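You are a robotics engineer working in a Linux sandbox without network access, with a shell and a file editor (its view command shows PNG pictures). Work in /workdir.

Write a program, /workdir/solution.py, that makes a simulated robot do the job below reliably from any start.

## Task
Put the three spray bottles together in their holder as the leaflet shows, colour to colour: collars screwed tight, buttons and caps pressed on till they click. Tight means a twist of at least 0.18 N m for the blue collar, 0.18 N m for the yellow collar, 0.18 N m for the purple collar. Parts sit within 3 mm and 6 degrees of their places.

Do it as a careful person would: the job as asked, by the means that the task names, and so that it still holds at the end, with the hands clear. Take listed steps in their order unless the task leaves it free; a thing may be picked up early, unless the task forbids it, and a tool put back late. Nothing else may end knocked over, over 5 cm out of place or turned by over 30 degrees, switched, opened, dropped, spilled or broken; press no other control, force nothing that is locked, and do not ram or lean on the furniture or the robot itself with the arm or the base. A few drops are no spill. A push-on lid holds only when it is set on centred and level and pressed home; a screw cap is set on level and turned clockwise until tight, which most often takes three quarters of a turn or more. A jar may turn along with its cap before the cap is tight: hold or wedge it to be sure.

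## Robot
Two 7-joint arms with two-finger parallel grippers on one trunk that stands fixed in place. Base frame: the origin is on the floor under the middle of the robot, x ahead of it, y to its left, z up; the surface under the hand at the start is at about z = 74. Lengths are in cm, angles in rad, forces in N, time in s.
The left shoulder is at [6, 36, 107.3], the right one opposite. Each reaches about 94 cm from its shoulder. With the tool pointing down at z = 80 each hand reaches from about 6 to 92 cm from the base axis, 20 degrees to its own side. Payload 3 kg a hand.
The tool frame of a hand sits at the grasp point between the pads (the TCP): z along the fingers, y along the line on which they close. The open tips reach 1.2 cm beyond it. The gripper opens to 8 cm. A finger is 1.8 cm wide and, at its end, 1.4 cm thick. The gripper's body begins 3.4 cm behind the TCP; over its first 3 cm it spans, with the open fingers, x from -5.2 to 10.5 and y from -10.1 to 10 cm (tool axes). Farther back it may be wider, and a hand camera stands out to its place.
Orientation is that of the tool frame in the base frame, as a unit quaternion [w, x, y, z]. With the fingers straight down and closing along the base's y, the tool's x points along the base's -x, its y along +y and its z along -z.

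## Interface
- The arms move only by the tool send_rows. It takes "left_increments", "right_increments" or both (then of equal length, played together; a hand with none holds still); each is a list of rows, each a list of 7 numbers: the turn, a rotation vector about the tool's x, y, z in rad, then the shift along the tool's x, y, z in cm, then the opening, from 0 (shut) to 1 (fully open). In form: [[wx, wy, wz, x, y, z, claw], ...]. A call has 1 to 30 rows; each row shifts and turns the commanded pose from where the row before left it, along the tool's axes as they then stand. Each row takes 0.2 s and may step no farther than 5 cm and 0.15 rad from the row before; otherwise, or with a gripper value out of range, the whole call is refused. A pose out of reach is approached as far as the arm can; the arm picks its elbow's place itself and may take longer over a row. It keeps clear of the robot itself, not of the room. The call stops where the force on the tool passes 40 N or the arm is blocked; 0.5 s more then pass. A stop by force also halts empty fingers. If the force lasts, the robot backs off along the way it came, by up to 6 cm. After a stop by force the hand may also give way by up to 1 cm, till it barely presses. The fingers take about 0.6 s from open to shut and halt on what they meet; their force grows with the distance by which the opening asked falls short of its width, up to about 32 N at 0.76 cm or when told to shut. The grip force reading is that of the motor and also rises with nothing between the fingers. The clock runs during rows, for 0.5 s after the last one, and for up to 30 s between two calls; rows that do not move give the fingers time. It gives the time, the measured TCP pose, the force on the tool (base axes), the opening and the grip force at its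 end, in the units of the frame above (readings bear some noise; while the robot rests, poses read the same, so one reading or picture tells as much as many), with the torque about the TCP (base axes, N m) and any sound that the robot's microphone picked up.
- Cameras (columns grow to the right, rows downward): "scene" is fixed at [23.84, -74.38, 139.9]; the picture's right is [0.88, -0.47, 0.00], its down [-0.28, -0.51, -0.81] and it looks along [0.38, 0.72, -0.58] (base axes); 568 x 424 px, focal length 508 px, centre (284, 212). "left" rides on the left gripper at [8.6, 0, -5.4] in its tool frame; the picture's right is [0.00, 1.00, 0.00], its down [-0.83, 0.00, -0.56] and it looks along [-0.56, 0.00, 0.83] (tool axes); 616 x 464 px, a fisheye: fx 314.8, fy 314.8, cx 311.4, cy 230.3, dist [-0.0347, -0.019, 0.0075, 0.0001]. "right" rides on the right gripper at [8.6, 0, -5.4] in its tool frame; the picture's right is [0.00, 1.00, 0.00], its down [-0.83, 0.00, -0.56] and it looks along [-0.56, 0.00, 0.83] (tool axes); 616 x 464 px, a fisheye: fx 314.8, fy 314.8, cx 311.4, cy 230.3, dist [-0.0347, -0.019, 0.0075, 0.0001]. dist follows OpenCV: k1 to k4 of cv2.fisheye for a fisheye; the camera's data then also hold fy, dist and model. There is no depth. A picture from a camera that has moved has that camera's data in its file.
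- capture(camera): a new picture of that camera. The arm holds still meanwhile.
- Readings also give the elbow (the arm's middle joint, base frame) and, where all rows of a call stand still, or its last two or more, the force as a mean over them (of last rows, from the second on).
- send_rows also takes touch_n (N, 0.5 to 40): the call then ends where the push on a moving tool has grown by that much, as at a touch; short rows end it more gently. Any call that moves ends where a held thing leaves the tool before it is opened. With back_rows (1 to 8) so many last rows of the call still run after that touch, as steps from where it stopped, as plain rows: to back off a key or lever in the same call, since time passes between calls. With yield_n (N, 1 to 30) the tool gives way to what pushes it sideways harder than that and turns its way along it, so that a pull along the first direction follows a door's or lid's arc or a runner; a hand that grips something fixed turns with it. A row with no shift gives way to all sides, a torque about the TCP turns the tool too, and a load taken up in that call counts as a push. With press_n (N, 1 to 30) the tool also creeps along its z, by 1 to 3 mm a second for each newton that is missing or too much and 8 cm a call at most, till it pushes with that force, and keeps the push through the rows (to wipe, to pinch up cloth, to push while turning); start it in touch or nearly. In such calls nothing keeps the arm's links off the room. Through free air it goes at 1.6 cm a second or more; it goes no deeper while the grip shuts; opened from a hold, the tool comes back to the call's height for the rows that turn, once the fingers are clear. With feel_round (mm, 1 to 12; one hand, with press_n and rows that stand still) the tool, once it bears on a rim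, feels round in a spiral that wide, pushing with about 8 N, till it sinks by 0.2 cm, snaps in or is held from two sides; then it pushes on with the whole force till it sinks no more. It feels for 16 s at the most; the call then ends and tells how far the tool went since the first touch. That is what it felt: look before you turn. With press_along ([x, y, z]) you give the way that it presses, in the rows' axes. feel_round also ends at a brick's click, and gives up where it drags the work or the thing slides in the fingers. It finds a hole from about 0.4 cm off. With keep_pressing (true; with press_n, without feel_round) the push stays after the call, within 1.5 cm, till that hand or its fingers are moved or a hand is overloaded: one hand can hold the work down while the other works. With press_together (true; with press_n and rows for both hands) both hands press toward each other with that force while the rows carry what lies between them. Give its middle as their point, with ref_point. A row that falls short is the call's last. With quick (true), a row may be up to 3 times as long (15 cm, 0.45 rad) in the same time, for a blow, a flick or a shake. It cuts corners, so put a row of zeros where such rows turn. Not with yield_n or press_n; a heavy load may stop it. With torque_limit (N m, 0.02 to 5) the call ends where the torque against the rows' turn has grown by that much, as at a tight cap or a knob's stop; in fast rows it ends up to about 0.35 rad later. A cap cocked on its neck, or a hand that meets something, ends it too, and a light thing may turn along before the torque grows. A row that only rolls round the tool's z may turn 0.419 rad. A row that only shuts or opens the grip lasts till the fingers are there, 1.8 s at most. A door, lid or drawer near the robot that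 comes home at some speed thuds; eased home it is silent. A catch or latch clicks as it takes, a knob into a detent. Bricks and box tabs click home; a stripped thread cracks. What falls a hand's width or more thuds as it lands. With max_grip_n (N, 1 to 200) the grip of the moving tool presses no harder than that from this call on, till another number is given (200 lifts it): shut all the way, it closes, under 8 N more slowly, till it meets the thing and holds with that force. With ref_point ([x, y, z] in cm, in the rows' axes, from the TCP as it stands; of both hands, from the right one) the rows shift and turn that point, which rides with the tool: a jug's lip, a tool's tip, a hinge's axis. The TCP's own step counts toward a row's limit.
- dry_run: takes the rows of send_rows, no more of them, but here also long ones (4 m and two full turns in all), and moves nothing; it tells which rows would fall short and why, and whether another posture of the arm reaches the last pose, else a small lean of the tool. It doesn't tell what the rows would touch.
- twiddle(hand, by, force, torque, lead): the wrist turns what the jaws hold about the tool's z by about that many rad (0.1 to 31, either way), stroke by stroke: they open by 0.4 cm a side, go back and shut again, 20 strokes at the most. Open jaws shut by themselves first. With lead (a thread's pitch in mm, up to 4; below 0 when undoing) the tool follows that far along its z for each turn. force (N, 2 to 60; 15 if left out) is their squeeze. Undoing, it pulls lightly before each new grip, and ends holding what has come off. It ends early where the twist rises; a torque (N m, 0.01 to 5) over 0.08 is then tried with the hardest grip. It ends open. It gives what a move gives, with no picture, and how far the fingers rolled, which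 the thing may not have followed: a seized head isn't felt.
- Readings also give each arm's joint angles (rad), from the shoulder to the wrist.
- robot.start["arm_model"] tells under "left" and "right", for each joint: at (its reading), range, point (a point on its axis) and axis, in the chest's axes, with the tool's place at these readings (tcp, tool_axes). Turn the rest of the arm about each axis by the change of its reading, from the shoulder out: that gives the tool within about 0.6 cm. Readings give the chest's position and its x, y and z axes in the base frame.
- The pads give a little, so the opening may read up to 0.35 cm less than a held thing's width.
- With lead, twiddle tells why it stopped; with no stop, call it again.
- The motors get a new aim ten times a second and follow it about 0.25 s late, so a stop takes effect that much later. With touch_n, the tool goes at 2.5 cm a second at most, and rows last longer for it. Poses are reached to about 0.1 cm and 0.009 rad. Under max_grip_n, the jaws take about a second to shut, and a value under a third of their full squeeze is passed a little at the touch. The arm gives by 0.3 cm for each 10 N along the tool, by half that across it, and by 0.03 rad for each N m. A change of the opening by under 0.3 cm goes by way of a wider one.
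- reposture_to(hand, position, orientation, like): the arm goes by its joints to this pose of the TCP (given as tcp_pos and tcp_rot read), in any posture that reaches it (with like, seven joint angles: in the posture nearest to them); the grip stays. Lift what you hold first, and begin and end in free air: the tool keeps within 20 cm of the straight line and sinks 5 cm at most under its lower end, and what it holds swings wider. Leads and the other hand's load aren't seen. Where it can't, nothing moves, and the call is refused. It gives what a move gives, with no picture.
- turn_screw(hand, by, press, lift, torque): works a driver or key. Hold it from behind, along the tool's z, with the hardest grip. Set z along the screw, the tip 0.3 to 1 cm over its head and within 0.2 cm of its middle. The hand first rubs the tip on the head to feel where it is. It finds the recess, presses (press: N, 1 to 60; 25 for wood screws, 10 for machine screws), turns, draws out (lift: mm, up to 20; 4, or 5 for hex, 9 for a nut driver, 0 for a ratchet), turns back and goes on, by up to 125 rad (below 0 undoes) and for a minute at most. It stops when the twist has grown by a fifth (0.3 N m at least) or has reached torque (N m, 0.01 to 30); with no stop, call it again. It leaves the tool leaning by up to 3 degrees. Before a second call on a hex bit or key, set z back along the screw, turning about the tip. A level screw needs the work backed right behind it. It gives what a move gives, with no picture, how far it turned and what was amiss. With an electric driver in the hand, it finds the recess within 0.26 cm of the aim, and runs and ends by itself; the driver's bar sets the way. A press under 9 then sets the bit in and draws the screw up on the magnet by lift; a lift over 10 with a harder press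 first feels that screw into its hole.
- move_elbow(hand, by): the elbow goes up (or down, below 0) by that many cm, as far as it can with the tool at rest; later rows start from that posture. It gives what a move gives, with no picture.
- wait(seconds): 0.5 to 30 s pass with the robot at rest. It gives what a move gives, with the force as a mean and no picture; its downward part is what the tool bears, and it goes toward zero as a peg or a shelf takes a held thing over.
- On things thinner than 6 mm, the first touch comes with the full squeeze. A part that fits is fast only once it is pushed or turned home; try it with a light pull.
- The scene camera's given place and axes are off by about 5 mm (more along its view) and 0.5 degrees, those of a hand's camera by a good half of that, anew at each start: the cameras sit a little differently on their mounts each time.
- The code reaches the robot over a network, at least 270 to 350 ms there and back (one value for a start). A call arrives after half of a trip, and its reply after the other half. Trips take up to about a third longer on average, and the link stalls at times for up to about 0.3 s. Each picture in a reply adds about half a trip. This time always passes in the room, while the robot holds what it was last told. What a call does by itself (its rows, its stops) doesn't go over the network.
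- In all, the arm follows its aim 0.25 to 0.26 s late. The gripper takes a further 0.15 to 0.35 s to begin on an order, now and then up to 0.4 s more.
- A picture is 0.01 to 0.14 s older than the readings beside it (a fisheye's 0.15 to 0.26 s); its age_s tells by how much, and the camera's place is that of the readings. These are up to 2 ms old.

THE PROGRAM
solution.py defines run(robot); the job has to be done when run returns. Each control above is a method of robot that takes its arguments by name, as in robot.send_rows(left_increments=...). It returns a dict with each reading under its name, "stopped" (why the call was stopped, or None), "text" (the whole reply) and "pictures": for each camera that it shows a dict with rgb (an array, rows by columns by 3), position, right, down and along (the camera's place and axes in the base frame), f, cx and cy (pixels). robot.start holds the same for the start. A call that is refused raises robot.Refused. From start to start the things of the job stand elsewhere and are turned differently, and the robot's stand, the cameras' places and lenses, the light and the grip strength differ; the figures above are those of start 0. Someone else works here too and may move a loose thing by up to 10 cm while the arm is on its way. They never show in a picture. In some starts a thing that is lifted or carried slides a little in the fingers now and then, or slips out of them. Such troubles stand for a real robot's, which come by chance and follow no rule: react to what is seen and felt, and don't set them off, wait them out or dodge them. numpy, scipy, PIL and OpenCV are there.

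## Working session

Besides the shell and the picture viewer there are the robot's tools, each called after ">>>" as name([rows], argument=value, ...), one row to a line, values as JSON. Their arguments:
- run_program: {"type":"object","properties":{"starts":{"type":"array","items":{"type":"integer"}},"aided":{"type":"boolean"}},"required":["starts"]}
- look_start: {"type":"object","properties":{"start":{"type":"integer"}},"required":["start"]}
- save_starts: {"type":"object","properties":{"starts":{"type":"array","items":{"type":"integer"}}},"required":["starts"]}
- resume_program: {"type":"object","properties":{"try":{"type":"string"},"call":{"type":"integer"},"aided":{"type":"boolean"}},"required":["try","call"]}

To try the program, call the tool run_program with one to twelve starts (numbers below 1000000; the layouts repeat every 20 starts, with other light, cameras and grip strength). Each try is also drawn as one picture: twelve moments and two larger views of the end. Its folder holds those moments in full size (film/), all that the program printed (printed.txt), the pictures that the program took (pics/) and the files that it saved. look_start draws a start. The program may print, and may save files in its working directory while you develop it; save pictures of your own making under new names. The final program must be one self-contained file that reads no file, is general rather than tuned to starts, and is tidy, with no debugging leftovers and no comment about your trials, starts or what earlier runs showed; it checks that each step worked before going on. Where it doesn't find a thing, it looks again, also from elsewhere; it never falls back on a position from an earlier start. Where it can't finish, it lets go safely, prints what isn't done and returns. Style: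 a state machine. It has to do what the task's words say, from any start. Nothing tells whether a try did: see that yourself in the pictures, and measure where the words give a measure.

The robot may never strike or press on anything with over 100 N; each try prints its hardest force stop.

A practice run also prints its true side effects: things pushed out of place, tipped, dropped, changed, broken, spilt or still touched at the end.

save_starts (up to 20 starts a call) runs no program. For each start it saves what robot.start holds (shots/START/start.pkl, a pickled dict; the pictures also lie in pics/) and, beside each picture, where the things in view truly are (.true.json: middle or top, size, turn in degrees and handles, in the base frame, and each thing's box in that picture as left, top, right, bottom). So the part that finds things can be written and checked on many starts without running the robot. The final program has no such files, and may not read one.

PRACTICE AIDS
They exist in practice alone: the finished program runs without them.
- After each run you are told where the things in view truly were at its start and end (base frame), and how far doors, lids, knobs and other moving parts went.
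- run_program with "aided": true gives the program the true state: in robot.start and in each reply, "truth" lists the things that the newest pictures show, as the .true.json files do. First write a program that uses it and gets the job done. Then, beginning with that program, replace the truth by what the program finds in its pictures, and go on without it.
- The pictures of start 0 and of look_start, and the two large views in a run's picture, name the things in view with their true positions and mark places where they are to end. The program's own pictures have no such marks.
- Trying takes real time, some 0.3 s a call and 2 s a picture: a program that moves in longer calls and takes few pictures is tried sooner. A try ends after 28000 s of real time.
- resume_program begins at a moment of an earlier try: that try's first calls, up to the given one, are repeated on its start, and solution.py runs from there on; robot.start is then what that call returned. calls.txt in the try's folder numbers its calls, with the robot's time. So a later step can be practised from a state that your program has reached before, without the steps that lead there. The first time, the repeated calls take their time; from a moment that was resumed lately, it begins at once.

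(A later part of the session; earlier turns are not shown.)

View /tmp/a.png

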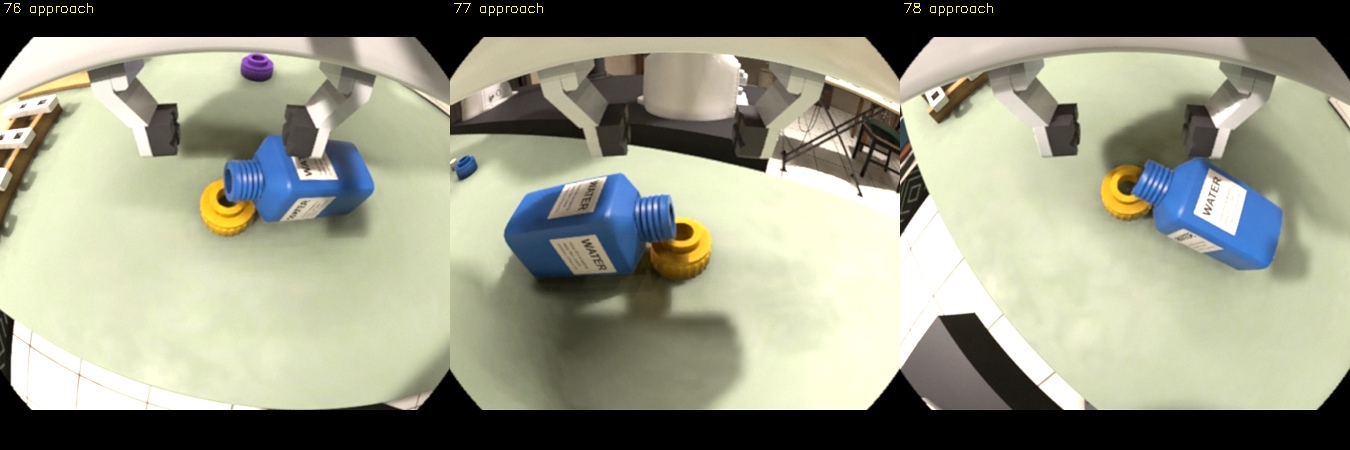

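```bash
cd /workdir; ls; ls dev dev/src; wc -l dev/src/*.py; cat dev/src/a_geometry.py
```

```text
dev
pics
runs
shots
solution.py
start0
trace.txt
dev:
ba0.py
base.py
base2.py
build.sh
data.py
dims.py
ed.py
exp.py
fitb.py
fitr.py
lg.py
mont.py
scenes.py
sol.py
src
src_v1
t_acc.py
t_bad.py
t_survey.py
trace.py
vis0.py

dev/src:
a_geometry.py
b_vision.py
c_arm.py
d_plan.py
e_job.py
  349 dev/src/a_geometry.py
  430 dev/src/b_vision.py
  200 dev/src/c_arm.py
  293 dev/src/d_plan.py
  456 dev/src/e_job.py
 1728 total
"""Puts three spray bottles together in their holder, as the leaflet shows.

The hand cameras map the table and are calibrated on the holder. A state machine (class Job)
then takes the parts in the leaflet's order: bottles, pumps, collars, buttons, caps.
Lengths are in cm, angles in rad, forces in N, torques in N m.
"""
import itertools
import math
from collections import Counter
from dataclasses import dataclass, field, replace
from enum import Enum, auto
from functools import cached_property

import cv2
import numpy as np
from scipy import ndimage
from scipy.spatial.transform import Rotation

TABLE = 74.0
UP = np.array([0.0, 0.0, 1.0])
COLOURS = ("blue", "yellow", "purple")


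# ---------------------------------------------------------------- geometry

def turned(vector):
    return Rotation.from_rotvec(vector).as_matrix()


def spun(angle):
    cos, sin = math.cos(angle), math.sin(angle)
    return np.array([[cos, -sin, 0.0], [sin, cos, 0.0], [0.0, 0.0, 1.0]])


def heading(rot):
    return math.atan2(rot[1, 0], rot[0, 0])


def wrapped(angle, period=2 * math.pi):
    return (angle + period / 2) % period - period / 2


def unit(vectors):
    return vectors / (np.linalg.norm(vectors, axis=-1, keepdims=True) + 1e-12)


def lattice(*axes):
    return np.stack(np.meshgrid(*axes, indexing="ij"), axis=-1)


def spread(reach, step):
    count = int(round(reach / step))
    return step * np.arange(-count, count + 1)


def line(start, end, count):
    """Points along a straight edge, each followed by the edge's direction."""
    start, end = np.array(start, float), np.array(end, float)
    points = start + np.linspace(0.1, 0.9, count)[:, None] * (end - start)
    return np.hstack([points, np.tile(unit(end - start), (count, 1))])


def circle(radius, height):
    """Points along a level circle, each followed by the circle's direction."""
    angles = np.linspace(0, 2 * math.pi, max(12, int(24 * radius)), endpoint=False)
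    cos, sin, one = np.cos(angles), np.sin(angles), np.ones_like(angles)
    return np.column_stack([radius * cos, radius * sin, height * one, -sin, cos, 0 * one])


def grazing(eye, radius):
    """The two bearings at which an upright cylinder is grazed by the sight from eye."""
    half = math.acos(min(1.0, radius / max(math.hypot(eye[0], eye[1]), 1e-6)))
    return [math.atan2(eye[1], eye[0]) + sign * half for sign in (-1, 1)]


def placed(edges, pos, rot):
    return np.hstack([edges[:, :3] @ rot.T + pos, edges[:, 3:] @ rot.T])


@dataclass(eq=False)
class Box:
    """A box whose edges along its own z may be rounded."""
    centre: np.ndarray
    rot: np.ndarray
    half: np.ndarray
    rounding: float = 0.0

    @staticmethod
    def spanning(x, y, z, rounding=0.0):
        limits = np.array([x, y, z], float)
        return Box(limits.mean(1), np.eye(3), np.ptp(limits, axis=1) / 2, rounding)

    @cached_property
    def extent(self):
        return np.abs(self.rot) @ self.half

    def placed(self, pos, rot):
        return Box(pos + rot @ self.centre, rot @ self.rot, self.half, self.rounding)

    def gap(self, points):
        """Distance of the points from the box, below zero inside it."""
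        beyond = np.abs((points - self.centre) @ self.rot) - self.half
        x, y, z = beyond[..., 0] + self.rounding, beyond[..., 1] + self.rounding, beyond[..., 2]
        side = np.hypot(x.clip(0), y.clip(0)) + np.maximum(x, y).clip(None, 0) - self.rounding
        return np.hypot(side.clip(0), z.clip(0)) + np.maximum(side, z).clip(None, 0)

    def covers(self, eye, points):
        origin = (eye - self.centre) @ self.rot
        rays = (points - eye) @ self.rot + 1e-9
        one, other = (-self.half - origin) / rays, (self.half - origin) / rays
        enter, leave = np.minimum(one, other).max(-1), np.maximum(one, other).min(-1)
        return (enter < leave) & (enter < 0.995) & (leave > 0)

    def skin(self, step):
        """Points all over the surface."""
        grid = lattice(*[np.linspace(-h, h, int(2 * h / step) + 2) for h in self.half])
        points = grid[(np.abs(grid) > self.half - 1e-6).any(-1)]
        core = np.clip(points[:, :2], self.rounding - self.half[:2], self.half[:2] - self.rounding)
        corner = points[:, :2] - core
        length = np.linalg.norm(corner, axis=1, keepdims=True) + 1e-9
        points[:, :2] = core + corner * np.minimum(1, self.rounding / length)
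        return points @ self.rot.T + self.centre


# ---------------------------------------------------------------- the things of the job

@dataclass(frozen=True)
class Shape:
    """A part standing upright; heights count from the face that it rests on."""
    tiers: tuple        # stacked cylinders: radius, bottom, top
    rims: tuple         # circles that show as edges: radius, height
    width: float        # between the fingers
    grip: float         # height of the grasp point
    seat: float         # height above the pocket's floor when it is home
    entry: float        # how much higher it is when it first reaches round or into what takes it
    snug: float         # how much higher it is when the fit gets close
    thread: float = 0.0  # how much higher it rests before it is screwed down

    @property
    def bottom(self):
        return min(tier[1] for tier in self.tiers)

    @property
    def top(self):
        return max(tier[2] for tier in self.tiers)

    @property
    def radius(self):
        return max(tier[0] for tier in self.tiers)


SHAPES = {
    "bottle": Shape(((2.06, 0, 6.6), (1.13, 6.6, 9.24)), ((1.125, 9.24), (0.695, 9.24)),
                    width=4.2, grip=6.2, seat=0.0, entry=2.4, snug=2.4),
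    "pump": Shape(((0.2, -8.2, -2.4), (0.57, -2.0, 0), (1.15, 0, 0.2), (0.64, 0.2, 1.72),
                   (0.24, 1.72, 2.55)), ((1.14, 0.2), (0.58, 1.8), (0.19, 2.58)),
                  width=1.26, grip=1.6, seat=9.2, entry=8.2, snug=2.4),
    "collar": Shape(((1.76, 0, 1.6), (1.11, 1.6, 2.27)),
                    ((1.75, 0.06), (1.715, 1.68), (1.12, 2.27), (0.7, 2.27)),
                    width=3.45, grip=1.5, seat=8.0, entry=3.75, snug=1.7, thread=0.6),
    "button": Shape(((0.75, 0, 1.45),), ((0.755, 0), (0.735, 1.455)),
                    width=1.47, grip=1.4, seat=11.03, entry=0.8, snug=0.8),
    "cap": Shape(((1.54, 0, 3.6),), ((1.55, 0), (1.46, 3.67)),
                 width=3.1, grip=2.6, seat=9.7, entry=2.8, snug=0.7),
}
BOTTLE_CORNER, BOTTLE_HEEL = 0.58, 0.28
LABEL_FACE, LABEL_HALF, LABEL_BOTTOM, LABEL_TOP = 2.11, 1.41, 3.53, 6.17


@dataclass(eq=False)
class Part:
    kind: str
    colour: str
    pos: np.ndarray
    rot: np.ndarray = field(default_factory=lambda: np.eye(3))

    def __str__(self):
        return self.kind if self.colour == "white" else f"{self.colour} {self.kind}"

    @property
    def name(self):
        return self.kind, self.colour

    @property
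    def shape(self):
        return SHAPES[self.kind]

    @property
    def tilt(self):
        return math.acos(min(1.0, max(-1.0, self.rot[2, 2])))

    @property
    def lying(self):
        return abs(self.rot[2, 2]) < 0.7

    @property
    def middle(self):
        return self.at((self.shape.top + max(0.0, self.shape.bottom)) / 2)

    @property
    def lowest(self):
        return min(self.at(height)[2] - radius * math.sin(self.tilt)
                   for radius, *ends in self.shape.tiers for height in ends)

    def at(self, height):
        return self.pos + height * self.rot[:, 2]

    def boxes(self):
        return [Box.spanning((-r, r), (-r, r), (bottom, top), BOTTLE_CORNER if r > 2 else r)
                .placed(self.pos, self.rot) for r, bottom, top in self.shape.tiers]

    def covers(self, eye, points, margin=0.06):
        start, ray = (points - self.pos) @ self.rot, (eye - points) @ self.rot + 1e-9
        nearest = -(start * ray)[..., :2].sum(-1) / (ray * ray)[..., :2].sum(-1)
        hidden = np.zeros(points.shape[:-1], bool)
        for radius, bottom, top in self.shape.tiers:
            one = (bottom - margin - start[..., 2]) / ray[..., 2]
            other = (top + margin - start[..., 2]) / ray[..., 2]
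            enter, leave = np.minimum(one, other).clip(0), np.maximum(one, other).clip(None, 1)
            closest = start + np.clip(nearest, enter, leave)[..., None] * ray
            inside = np.hypot(closest[..., 0], closest[..., 1]) < radius + margin
            hidden |= (enter < leave) & inside
        if self.kind == "bottle" and margin > 0:
            hidden |= self.boxes()[0].covers(eye, points)
        return hidden

    def outline(self, eye):
        """The edges that the part shows to an eye."""
        local = (eye - self.pos) @ self.rot
        edges = [circle(*rim) for rim in self.shape.rims]
        if self.kind == "bottle":
            edges += self._flat_sides(local)
        else:
            for radius, bottom, top in self.shape.tiers:
                for bearing in grazing(local, radius) if top - bottom > 0.5 else ():
                    x, y = radius * math.cos(bearing), radius * math.sin(bearing)
                    edges.append(line((x, y, bottom), (x, y, top), 3 + int(2 * (top - bottom))))
        edges = placed(np.vstack(edges), self.pos, self.rot)
        return edges[~self.covers(eye, edges[:, :3], -0.03)]

    def _flat_sides(self, eye):
        face = self.shape.radius
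        core = face - BOTTLE_CORNER
        label = [(LABEL_FACE, y * LABEL_HALF, z)
                 for y, z in ((-1, LABEL_BOTTOM), (1, LABEL_BOTTOM), (1, LABEL_TOP), (-1, LABEL_TOP))]
        edges = []
        for quarter in range(4):
            rot = spun(quarter * math.pi / 2)
            local, side = eye @ rot, []
            if local[0] - face > 0.2 * np.linalg.norm(local):
                side += [line(label[i - 1], label[i], 6) for i in range(4)]
                side.append(line((face, -core, BOTTLE_HEEL), (face, core, BOTTLE_HEEL), 6))
            for bearing in grazing(local - core, BOTTLE_CORNER):
                if bearing % (2 * math.pi) < math.pi / 2:
                    x, y = core + BOTTLE_CORNER * np.array([math.cos(bearing), math.sin(bearing)])
                    side.append(line((x, y, 0), (x, y, LABEL_BOTTOM), 8))
            edges += [placed(edge, 0.0, rot) for edge in side]
        return edges


@dataclass(eq=False)
class Holder:
    """Its origin is the middle of its top; x points away from the coloured strips."""
    pos: np.ndarray
    rot: np.ndarray
    HEIGHT, FLOOR, POCKET, STRIP = 3.19, 0.8, 2.17, (-3.6, -2.5, 3.0)
    SPACING = {"blue": 8.5, "yellow": 0.0, "purple": -8.5}

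    def pocket(self, colour):
        return self.pos + self.rot @ [0, self.SPACING[colour], self.FLOOR - self.HEIGHT]

    def boxes(self):
        return [Box.spanning((-3.75, 3.75), (-13, 13), (-self.HEIGHT, 0)).placed(self.pos, self.rot),
                Box.spanning((-1.2, 1.2), (-15.2, 15.2), (-self.HEIGHT, 0.5 - self.HEIGHT))
                .placed(self.pos, self.rot)]

    def covers(self, eye, points):
        return self.boxes()[0].covers(eye, points)

    def outline(self, eye):
        half, (front, back, end), edges = self.POCKET, self.STRIP, []
        for y in self.SPACING.values():
            rim = [(-half, y - half, 0), (half, y - half, 0), (half, y + half, 0), (-half, y + half, 0)]
            edges += [line(rim[i - 1], rim[i], 8) for i in range(4)]
            edges.append(line((back, y - end, 0), (back, y + end, 0), 10))
            edges += [line((front, y + s * end, 0), (back, y + s * end, 0), 3) for s in (-1, 1)]
        return placed(np.vstack(edges), self.pos, self.rot)


@dataclass(eq=False)
class Stand:
    """The pumps' stand; its origin is the middle of its top, its slots lie along y."""
    pos: np.ndarray
    rot: np.ndarray
    HEIGHT, SLOTS = 9.7, (-5.5, 0.0, 5.5)

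    def boxes(self):
        return [Box.spanning((-w, w), (-9.1, 9.1), (-self.HEIGHT, top)).placed(self.pos, self.rot)
                for w, top in ((2.85, 0), (4.1, 1.2 - self.HEIGHT))]

    def covers(self, eye, points):
        return self.boxes()[0].covers(eye, points)


@dataclass(eq=False)
class Leaflet:
    """Its origin is the middle of the edge that it stands on; it leans back along x."""
    pos: np.ndarray
    rot: np.ndarray
    HALF, LENGTH, LEAN = 21.0, 30.5, 0.5

    def boxes(self):
        sheet = Box.spanning((0, 14), (-self.HALF - 0.5, self.HALF + 0.5), (0, self.LENGTH))
        foot = Box.spanning((0, 18), (-self.HALF - 0.5, self.HALF + 0.5), (0, 0.5))
        return [sheet.placed(self.pos, self.rot @ turned([0, self.LEAN, 0])), foot.placed(self.pos, self.rot)]

    def covers(self, eye, points):
        return self.boxes()[0].covers(eye, points)


def carried(part, pos, rot):
    """A part given in a frame, seen from outside that frame."""
    return replace(part, pos=pos + rot @ part.pos, rot=rot @ part.rot)


def within(part, pos, rot):
    """A part as seen from a frame."""
    return replace(part, pos=rot.T @ (part.pos - pos), rot=rot.T @ part.rot)


def boxes_of(things):
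    return [box for thing in things for box in thing.boxes()]


def finger_boxes(opening):
    """The fingers in the tool frame."""
    half = opening / 2
    return [Box.spanning((-x, x), (sign * half, sign * (half + thick)), z) for sign in (-1, 1)
            for x, thick, z in ((0.9, 1.4, (-0.6, 1.2)), (1.1, 2.6, (-3.4, -0.6)))]


TABLE_TOP = Box.spanning((0, 150), (-150, 150), (TABLE - 20, TABLE))
PALM = [Box.spanning((-2.2, 2.2), (-10.2, 10.2), (-10.5, -3.4), 1.2),
        Box.spanning((-3.2, 3.2), (-5.0, 5.0), (-10.5, -4.0), 1.5)]
MOUNTS = [Box.spanning((-5.2, 0.0), (-2.0, 2.0), (-8.5, -4.3)),
          Box(np.array([8.75, 0.0, -5.6]), turned([0, -0.594, 0]), np.array([1.3, 1.5, 1.25])),
          Box.spanning((2.5, 8.0), (-0.8, 0.8), (-10.0, -5.5)),
          Box.spanning((-4.6, 4.6), (-4.6, 4.6), (-25.0, -10.0), 4.6),
          Box.spanning((-4.2, 4.2), (-9.2, 9.2), (-15.5, -10.5), 1.0)]
```

```bash
cd /workdir; cat dev/src/b_vision.py
```

```text
# ---------------------------------------------------------------- pictures

class Camera:
    """A hand's camera: its stated seat on the tool, and what calibration adds to that."""

    def __init__(self, picture, tool_pos, tool_rot):
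        self.seat_rot = tool_rot.T @ self.axes(picture)
        self.seat_pos = tool_rot.T @ (np.array(picture["position"]) - tool_pos)
        self.correction = np.zeros(6)
        self.table_tint = np.zeros(3)

    @staticmethod
    def axes(picture):
        left, _, right = np.linalg.svd([picture[key] for key in ("right", "down", "along")])
        return (left @ right).T

    def learn_table(self, views):
        """The commonest tint on the table's plane is the table's; colours are judged against it."""
        points = lattice(np.arange(30.0, 70), np.arange(-40.0, 40), [TABLE]).reshape(-1, 3)
        tints = np.vstack([view.pick(view.tint, points[view.sees(points)]) for view in views])
        counts, *bins = np.histogram2d(*tints[:, :2].T, bins=200, range=[(-1, 1)] * 2)
        peak = np.unravel_index(ndimage.gaussian_filter(counts, 2).argmax(), counts.shape)
        near = np.hypot(*(tints[:, :2] - [bins[0][peak[0]], bins[1][peak[1]]]).T) < 0.05
        self.table_tint = np.median(tints[near], axis=0)


class View:
    """One picture of a hand's camera."""
    LABELS = ("other", "table", "white", "wood") + COLOURS

    def __init__(self, picture, camera, opening):
        self.camera, self.rgb = camera, np.asarray(picture["rgb"])
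        self.focal, self.lens = picture["f"], picture["dist"]
        self.middle = np.array([picture["cx"], picture["cy"]])
        self.stated_eye, self.stated_axes = np.array(picture["position"]), Camera.axes(picture)
        self.tool_rot = self.stated_axes @ camera.seat_rot.T
        self.tool_pos = self.stated_eye - self.tool_rot @ camera.seat_pos
        self.hand = [replace(box, half=box.half + 0.1).placed(self.tool_pos, self.tool_rot)
                     for box in finger_boxes(opening) + PALM]

    @property
    def eye(self):
        return self.stated_eye + self.stated_axes @ self.camera.correction[:3]

    @property
    def axes(self):
        return self.stated_axes @ turned(self.camera.correction[3:])

    def project(self, points):
        local = (points - self.eye) @ self.axes
        off_axis = np.hypot(local[..., 0], local[..., 1]) + 1e-12
        angle = np.arctan2(off_axis, local[..., 2])
        bent = angle * np.polyval([*self.lens[::-1], 1.0], np.minimum(angle * angle, 2.0))
        return self.middle + (self.focal * bent / off_axis)[..., None] * local[..., :2]

    def sees(self, points, blockers=()):
        spots = self.project(points)
        seen = ((spots > 6) & (spots < np.array(self.rgb.shape[1::-1]) - 7)).all(-1)
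        seen &= np.linalg.norm(spots - self.middle, axis=-1) < 0.96 * self.focal
        eye = self.eye
        for blocker in [*self.hand, *blockers]:
            seen[seen] = ~blocker.covers(eye, points[seen])
        return seen

    def pick(self, image, points):
        column, row = np.moveaxis(np.rint(self.project(points)).astype(int), -1, 0)
        return image[row.clip(0, image.shape[0] - 1), column.clip(0, image.shape[1] - 1)]

    @cached_property
    def smooth(self):
        return cv2.GaussianBlur(self.rgb.astype(np.float32), (0, 0), 0.6)

    @cached_property
    def tint(self):
        """Logarithms of red over green, blue over green, and green."""
        red, green, blue = np.moveaxis(np.log(cv2.GaussianBlur(self.smooth, (0, 0), 0.6) + 4), -1, 0)
        return np.dstack([red - green, blue - green, green])

    @cached_property
    def labels(self):
        red, blue, light = np.moveaxis(self.tint - self.camera.table_tint, -1, 0)
        strength = np.hypot(red - 0.09, blue - 0.09)
        hue = np.degrees(np.arctan2(blue - 0.09, red - 0.09))
        tests = [np.hypot(red, 0.6 * blue) < 0.045,
                 (strength < 0.13) & (red > 0.03) & (light > -0.8),
                 (strength > 0.16) & (hue > -67) & (hue < -35),
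                 (strength > 0.12) & (hue > 100),
                 (strength > 0.22) & (hue > -100) & (hue <= -67),
                 (strength > 0.12) & (hue > 45) & (hue <= 100)]
        return np.select(tests, range(1, len(self.LABELS))).astype(np.uint8)

    def shows(self, points, label):
        return self.pick(self.labels, points) == self.LABELS.index(label)

    @cached_property
    def faintest(self):
        """The least contrast that counts as an edge; it is lower in the shade."""
        return np.minimum(3.0, 1.0 + 0.022 * cv2.GaussianBlur(self.smooth.mean(2), (0, 0), 2.0))

    @cached_property
    def grain(self):
        """The way that edges run at each pixel, as a doubled angle that saturates with contrast."""
        image = cv2.GaussianBlur(self.smooth, (0, 0), 0.8)
        across, down = (cv2.Sobel(image, -1, dx, 1 - dx, scale=0.125) for dx in (1, 0))
        xx, yy, xy = (across * across).sum(2), (down * down).sum(2), (across * down).sum(2)
        doubled = np.dstack([xx - yy, 2 * xy]) / (xx + yy + self.faintest ** 2)[..., None]
        return cv2.GaussianBlur(doubled, (0, 0), 0.8)

    def normals(self, edges):
        along = unit(self.project(edges[:, :3] + 0.01 * edges[:, 3:]) - self.project(edges[:, :3]))
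        return np.column_stack([-along[:, 1], along[:, 0]])

    def agreement(self, edges, shifts):
        """How well the picture's edges run along the given ones, for each shift of these."""
        x, y = self.normals(edges).T
        grain = self.pick(self.grain, edges[None, :, :3] + shifts[:, None])
        return (grain[..., 0] * (x * x - y * y) + grain[..., 1] * 2 * x * y).sum(1)

    def misses(self, edges, reach):
        """How many pixels beside each given edge point the picture has an edge (nan: none)."""
        normals, steps = self.normals(edges), np.arange(-reach - 1, reach + 1.1, 0.5)
        paths = self.project(edges[:, :3])[:, None] + steps[None, :, None] * normals[:, None]
        along = (normals[:, ::-1] * [1, -1])[:, None]
        profile = sum(cv2.remap(self.smooth, (paths + k * along).astype(np.float32), None,
                                cv2.INTER_CUBIC, borderMode=cv2.BORDER_REPLICATE) for k in (-1, 0, 1))
        slope = np.linalg.norm(profile[:, 2:] - profile[:, :-2], axis=2) / 3
        before, here, after, steps = slope[:, :-2], slope[:, 1:-1], slope[:, 2:], steps[2:-2]
        peaks = here * (here >= np.maximum(before, after)) * np.exp(-0.5 * (steps / reach) ** 2)
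        best = np.arange(len(edges)), peaks.argmax(1)
        bend = np.minimum(before[best] - 2 * here[best] + after[best], -1e-6)
        clear = peaks[best] > self.pick(self.faintest, edges[:, :3])
        return np.where(clear, steps[best[1]] + (before[best] - after[best]) / bend / 4, np.nan)

    def slopes(self, edges):
        """Pixels that each edge point moves across its edge for a shift of 1 cm along each axis."""
        points, normals = edges[:, :3], self.normals(edges)
        moved = self.project(points[None] + 0.01 * np.eye(3)[:, None]) - self.project(points)
        return 100 * (moved * normals).sum(-1).T

    def edges_of(self, things, blockers=()):
        """The edges of things that this picture should show."""
        edges = [thing.outline(self.eye) for thing in things]
        return np.vstack([own[self.sees(own[:, :3], [*blockers, *(t for t in things if t is not thing)])]
                          for thing, own in zip(things, edges)])


# ---------------------------------------------------------------- fitting models to pictures

def robust_step(slopes, misses, drift, leeway):
    """The least-squares step that discounts stray edges and keeps drift within its leeway."""
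    found = np.isfinite(misses)
    slopes, misses = slopes[found], misses[found]
    stiffness, step = 1 / np.maximum(leeway, 1e-5) ** 2, np.zeros(len(drift))
    for width in (3.0, 1.5, 0.8, 0.5, 0.5):
        weighted = slopes.T / (1 + ((misses - slopes @ step) / width) ** 2)
        step = np.linalg.solve(weighted @ slopes + np.diag(stiffness), weighted @ misses - stiffness * drift)
    return step


def moved(things, motion):
    """Things shifted, and turned about the first one's origin, as one body."""
    pivot, rot = things[0].pos, turned(motion[3:])
    return [replace(t, pos=pivot + motion[:3] + rot @ (t.pos - pivot), rot=rot @ t.rot) for t in things]


def fit(views, things, leeway, blockers=(), axes=np.eye(3), drift=None):
    """Moves things as one body onto the pictures' edges.

    leeway holds the expected error along and about the given axes. Returns the moved things and
    the share of their edge points that the pictures bear out.
    """
    drift = np.zeros(6) if drift is None else drift
    for reach in (3.5, 2.5, 2.0, 2.0):
        slopes, misses = [], []
        for view in views:
            edges = view.edges_of(things, blockers)
            if len(edges):
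                slope = view.slopes(edges)
                slopes.append(np.hstack([slope @ axes, np.cross(edges[:, :3] - things[0].pos, slope) @ axes]))
                misses.append(view.misses(edges, reach))
        if sum(map(len, misses)) < 12:
            return things, 0.0
        slopes, misses = np.vstack(slopes), np.concatenate(misses)
        step = robust_step(slopes, misses, drift, np.array(leeway))
        things, drift = moved(things, np.r_[axes @ step[:3], axes @ step[3:]]), drift + step
    return things, float(np.mean(np.abs(misses - slopes @ step) < 1.0))


def best_shift(views, things, shifts, blockers=()):
    """The shift at which things agree best with the pictures' edges, and that agreement."""
    total, count = np.zeros(len(shifts)), 0
    for view in views:
        edges = view.edges_of(things, blockers)
        if len(edges):
            total, count = total + view.agreement(edges, shifts), count + len(edges)
    return shifts[total.argmax()], total.max() / max(count, 12)


def locate(views, guesses, reach, blockers=(), spin=0.0):
    """Searches round each guess (a list of things) on its level, and fits the best one there."""
    step = 2.0 * min(np.linalg.norm(view.eye - guesses[0][0].pos) / view.focal for view in views)
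    shifts = lattice(spread(reach, step), spread(reach, step), [0.0]).reshape(-1, 3)
    trials = [(*best_shift(views, guess, shifts, blockers), guess) for guess in guesses]
    shift, _, guess = max(trials, key=lambda trial: trial[1])
    return fit(views, moved(guess, np.r_[shift, 0, 0, 0]), (0.3, 0.3, 0, 0, 0, spin), blockers)


def locate_held(view, part, blockers):
    """Fits a part between the fingers; also tells whether it has slid or swung there."""
    axes = view.tool_rot
    (still,), support = fit([view], [part], (0.04, 0.03, 0.02, 0.004, 0.004, 0.01), blockers, axes)
    shift, _ = best_shift([view], [part], np.outer(np.arange(-0.4, 2.0, 0.03), -UP), blockers)
    (slid,), better = fit([view], [replace(part, pos=part.pos + shift)], (0.02, 0.02, 0.1, 0.004, 0.004, 0.01), blockers)
    if abs(slid.pos[2] - part.pos[2]) > 0.15 and better > max(support + 0.03, 0.6):
        return slid, True
    if support > 0.6:
        return still, False
    shifts = lattice(spread(0.9, 0.06), [0.0], 0.6 + spread(1.2, 0.06)).reshape(-1, 3) @ axes.T
    trials = []
    for angle in spread(0.6, 0.06):
        rot = turned(angle * axes[:, 1])
        swung = replace(part, pos=view.tool_pos + rot @ (part.pos - view.tool_pos), rot=rot @ part.rot)
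        shift, agreement = best_shift([view], [swung], shifts, blockers)
        trials.append((agreement, replace(swung, pos=swung.pos + shift)))
    fits = [fit([view], [guess], (0.2, 0.03, 0.2, 0.004, 0.06, 0.01), blockers, axes)
            for _, guess in sorted(trials, key=lambda trial: -trial[0])[:4]]
    (swung,), better = max(fits, key=lambda found: found[1])
    return (swung, True) if better > max(support + 0.2, 0.6) else (still, False)


def calibrate(camera, views, holder):
    """Finds the camera's true seat and the holder's place from pictures of the holder.

    Returns the holder and the share of its edge points that the pictures bear out.
    """
    leeway, drift = np.array([0.4, 0.4, 0.6, 0.01, 0.01, 0.01, 2.0, 2.0, 0.1]), np.zeros(9)
    drift[:6] = camera.correction
    sightings = []
    for view in views:
        rough, _ = locate([view], [moved([holder], np.r_[0, 0, 0, turn * UP]) for turn in spread(0.04, 0.02)],
                          1.2, spin=0.1)
        (exact,), support = fit([view], rough, (0.5, 0.5, 0.8, 0.01, 0.01, 0.03))
        if support > 0.5 and len(view.edges_of([exact])) > 70:
            sightings.append((view, exact))
    if len(sightings) < 2:
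        return holder, 0.0
    for round_ in range(6):
        slopes, misses = [], []
        for view, exact in sightings:
            seen = view.sees(exact.outline(view.eye)[:, :3])
            edges = holder.outline(view.eye)[seen]
            if round_ == 0:
                offsets = view.project(exact.outline(view.eye)[seen, :3]) - view.project(edges[:, :3])
                misses.append((offsets * view.normals(edges)).sum(1))
            else:
                misses.append(view.misses(edges, 2.0))
            slope, points = view.slopes(edges), edges[:, :3]
            slopes.append(np.hstack([-slope @ view.axes, -np.cross(points - view.eye, slope) @ view.axes,
                                     slope[:, :2], np.cross(points - holder.pos, slope)[:, 2:]]))
        slopes, misses = np.vstack(slopes), np.concatenate(misses)
        step = robust_step(slopes, misses, drift, leeway)
        drift += step
        camera.correction = drift[:6].copy()
        holder, = moved([holder], np.r_[step[6:8], 0, 0, 0, step[8]])
    return holder, float(np.mean(np.abs(misses - slopes @ step) < 1.0))


# ---------------------------------------------------------------- finding things by colour

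FOUND = 0.6
CELL = 0.5
WORKSPACE = lattice(np.arange(15, 105, CELL), np.arange(-70, 70, CELL), [0.0])[:, :, 0]


def share(views, points, label, blockers=()):
    """For each point, the share of the pictures that see it in which it has the label's colour."""
    shown = np.array([view.shows(points, label) for view in views])
    some, shares = shown.any(0), np.zeros(points.shape[:-1])
    seen = np.array([view.sees(points[some], blockers) for view in views])
    shares[some] = (seen & shown[:, some]).sum(0) / np.maximum(seen.sum(0), 1)
    return shares


def best_pattern(maps, anchors, angles):
    """The pose at which patterns of points best match their maps of the workspace.

    maps pairs each map with its pattern; the weakest match counts. Returns x, y, angle, score.
    """
    best = (0.0, 0.0, 0.0, 0.0)
    places = WORKSPACE[anchors][:, :2]
    for angle in angles if len(places) else ():
        scores = []
        for image, pattern in maps:
            points = places[:, None] + np.array(pattern, float) @ spun(angle)[:2, :2].T
            cells = np.moveaxis((points - WORKSPACE[0, 0, :2]) / CELL, -1, 0)
            scores.append(ndimage.map_coordinates(image, cells, order=1).mean(1))
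        scores = np.prod(scores, axis=0) ** (1 / len(maps))
        if scores.max() > best[3]:
            best = (*places[scores.argmax()], angle, scores.max())
    return best


def find_holder(views):
    top = WORKSPACE + (TABLE + Holder.HEIGHT) * UP
    strip = np.mean(Holder.STRIP[:2])
    maps = [(share(views, top, colour), [(0, y + along) for along in spread(2.6, 0.65)])
            for colour, y in Holder.SPACING.items()]
    wood = [(x - strip, y) for x in (-1.5, 0, 1.5, 3) for y in (-12, -5.5, -4.2, -3, 3, 4.2, 5.5, 12)]
    maps.append((share(views, top, "wood"), wood))
    x, y, angle, score = best_pattern(maps, maps[1][0] > 0.3, spread(math.pi, 0.035))
    pos = np.array([x, y, TABLE + Holder.HEIGHT]) - spun(angle) @ [strip, 0, 0]
    return Holder(pos, spun(angle)) if score > 0.4 else None


def find_stand(views, count):
    """Finds the stand by its wooden top and the white pumps in it, of which there are at least count."""
    top = WORKSPACE + (TABLE + Stand.HEIGHT) * UP
    wood = share(views, top, "wood")
    board = [(x, y) for x in (-2.1, 2.1) for y in spread(8.2, 2.05)]
    board += [(x, y) for x in (-1, 0, 1) for y in (-8.2, -2.75, 2.75, 8.2)]
    pumps = [(x, slot + y) for slot in Stand.SLOTS for x, y in itertools.product((-0.5, 0, 0.5), repeat=2)]
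    maps = [(wood ** 2, board), (share(views, top + 0.3 * UP, "white"), pumps)]
    anchors = ndimage.uniform_filter(wood, 9) > 0.4
    x, y, angle, score = best_pattern(maps, anchors, spread(math.pi / 2, 0.035))
    return Stand(np.array([x, y, TABLE + Stand.HEIGHT]), spun(angle)) if score > 0.3 * math.sqrt(count) else None


def bare_table(views):
    """The cells of the workspace where some picture shows the table itself."""
    cells = WORKSPACE + TABLE * UP
    return ndimage.binary_opening(share(views, cells, "table") > 0.15, np.ones((2, 2)))


def find_leaflet(views, bare):
    along = spread(Leaflet.HALF - 1, 2.0)
    front = [(x, y) for x in (-0.6, -1.5) for y in along]
    beside = [(x, y * (Leaflet.HALF + gap)) for x in (1, 3, 5) for y in (-1, 1) for gap in (0.6, 1.5)]
    sheet = [(x, y) for x in (0.6, 1.5, 5) for y in along]
    paper = share(views, WORKSPACE + TABLE * UP, "white")
    free = bare.astype(float)
    maps = [(free, front), (free, beside), (1 - free, sheet), (np.sqrt(paper), sheet)]
    anchors = ndimage.binary_dilation(bare) & (ndimage.maximum_filter(paper, 5) > 0.5)
    anchors &= ndimage.binary_dilation(~bare)
    x, y, angle, score = best_pattern(maps, anchors, spread(0.7, 0.025))
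    return Leaflet(np.array([x, y, TABLE]), spun(angle)) if score > 0.6 else None


def colour_spots(views, kind, colour, cells, blockers):
    """Free places on the table where a part may stand, judged by colour alone, likeliest first."""
    shape = SHAPES[kind]
    core = cells + (TABLE + (0.85 if kind in ("bottle", "button") else 0.5) * shape.top) * UP
    blur = 0.35 * min(shape.radius, 1.5) / CELL
    inner = ndimage.gaussian_filter(share(views, core, colour, blockers), blur)
    score = inner - 0.8 * ndimage.gaussian_filter(inner, 1.5 * shape.radius / CELL)
    peaks = (score == ndimage.maximum_filter(score, 3)) & (score > 0.08)
    spots = (cells + TABLE * UP)[peaks][np.argsort(-score[peaks])]
    for box in boxes_of(blockers):
        spots = spots[box.gap(spots + 0.3 * UP) > 0.3]
    around = share(views, spots[:, None] + circle(shape.radius + 1.0, 0)[:, :3], "table")
    return spots[(around > 0).mean(1) > 0.35]


def colour_match(views, part, blockers):
    """The share of the part's inside that shows in its colour."""
    radius, bottom, top = part.shape.tiers[{"bottle": 1, "pump": 3}.get(part.kind, 0)]
    heights = (0.0, 0.5) if part.kind == "bottle" else (0.4, 0.9)
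    inside = np.vstack([circle(0.6 * radius, bottom + k * (top - bottom))[:, :3] for k in heights])
    points = inside @ part.rot.T + part.pos
    seen = [view.sees(points, blockers) for view in views]
    hits = sum((mask & view.shows(points, part.colour)).sum() for view, mask in zip(views, seen))
    return hits / np.sum(seen) if np.sum(seen) > 0.6 * len(points) else 0.0


def nearest_views(views, part, blockers):
    views = [view for view in views if view.sees(part.at(0.7 * part.shape.top)[None], blockers)[0]]
    return sorted(views, key=lambda view: np.linalg.norm(view.eye - part.pos))[:5]


def spins_of(part, angles):
    """The part turned about the vertical through its middle."""
    middle = part.middle
    return [[carried(within(part, middle, np.eye(3)), middle, spun(angle))] for angle in angles]


def credit(views, part, blockers):
    """How far a fit can be trusted, by the part's colour and by how large it shows."""
    pixels = sum(2 * part.shape.radius * view.focal / np.linalg.norm(view.eye - part.pos) for view in views)
    return min(1.0, colour_match(views, part, blockers) / 0.6) * min(1.0, pixels / 20)


def sight_part(views, guess, reach, blockers):
    """Looks for a part near a guess. Returns it with a score between 0 and 1."""
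    views = nearest_views(views, guess, blockers)
    if not views:
        return guess, 0.0
    angles = spread(math.pi / 4, math.pi / 20)[1:] if guess.kind == "bottle" else (0.0,)
    (part,), support = locate(views, spins_of(guess, angles), reach, blockers, 0.1 * (len(angles) > 1))
    return part, support * credit(views, part, blockers)


def resight(view, part, blockers):
    """A known part as a close picture shows it; None if it has gone, and unchanged if it is hidden."""
    if len(view.edges_of([part], blockers)) < 0.4 * len(part.outline(view.eye)):
        return part
    angles = spread(0.2, 0.1) if part.kind == "bottle" or part.lying else (0.0,)
    (seen,), support = locate([view], spins_of(part, angles), 1.0, blockers, 0.1 * (len(angles) > 1))
    return seen if support + 0.25 * colour_match([view], seen, blockers) > 0.68 else None


def sight_seated(views, seat, stack, blockers):
    """Looks for a part on its seat or right above it. Returns it with a score between 0 and 1."""
    views = nearest_views(views, seat, blockers)
    if not views:
        return seat, 0.0
    guesses = [[replace(seat, pos=seat.pos + rise * UP)] for rise in np.arange(0, seat.shape.snug + 0.3, 0.1)]
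    found, _ = locate(views, guesses, 0.15, blockers + stack)
    (part,), support = fit(views, found, (0.1, 0.1, 0.1, 0.02, 0.02, 0), blockers + stack)
    return part, support * credit(views, part, blockers)


def find_parts(views, kind, colour, blockers, cells=WORKSPACE):
    """The upright parts of a kind and colour on the table, each with its score, best first."""
    spots = colour_spots(views, kind, colour, cells, blockers)[:10 if colour == "white" else 4]
    found = [sight_part(views, Part(kind, colour, pos), 1.5 if kind == "bottle" else 1.0, blockers)
             for pos in spots]
    found.sort(key=lambda item: -item[1])
    return [(part, score) for i, (part, score) in enumerate(found)
            if all(np.linalg.norm(part.pos - other.pos) > part.shape.radius for other, _ in found[:i])]
```

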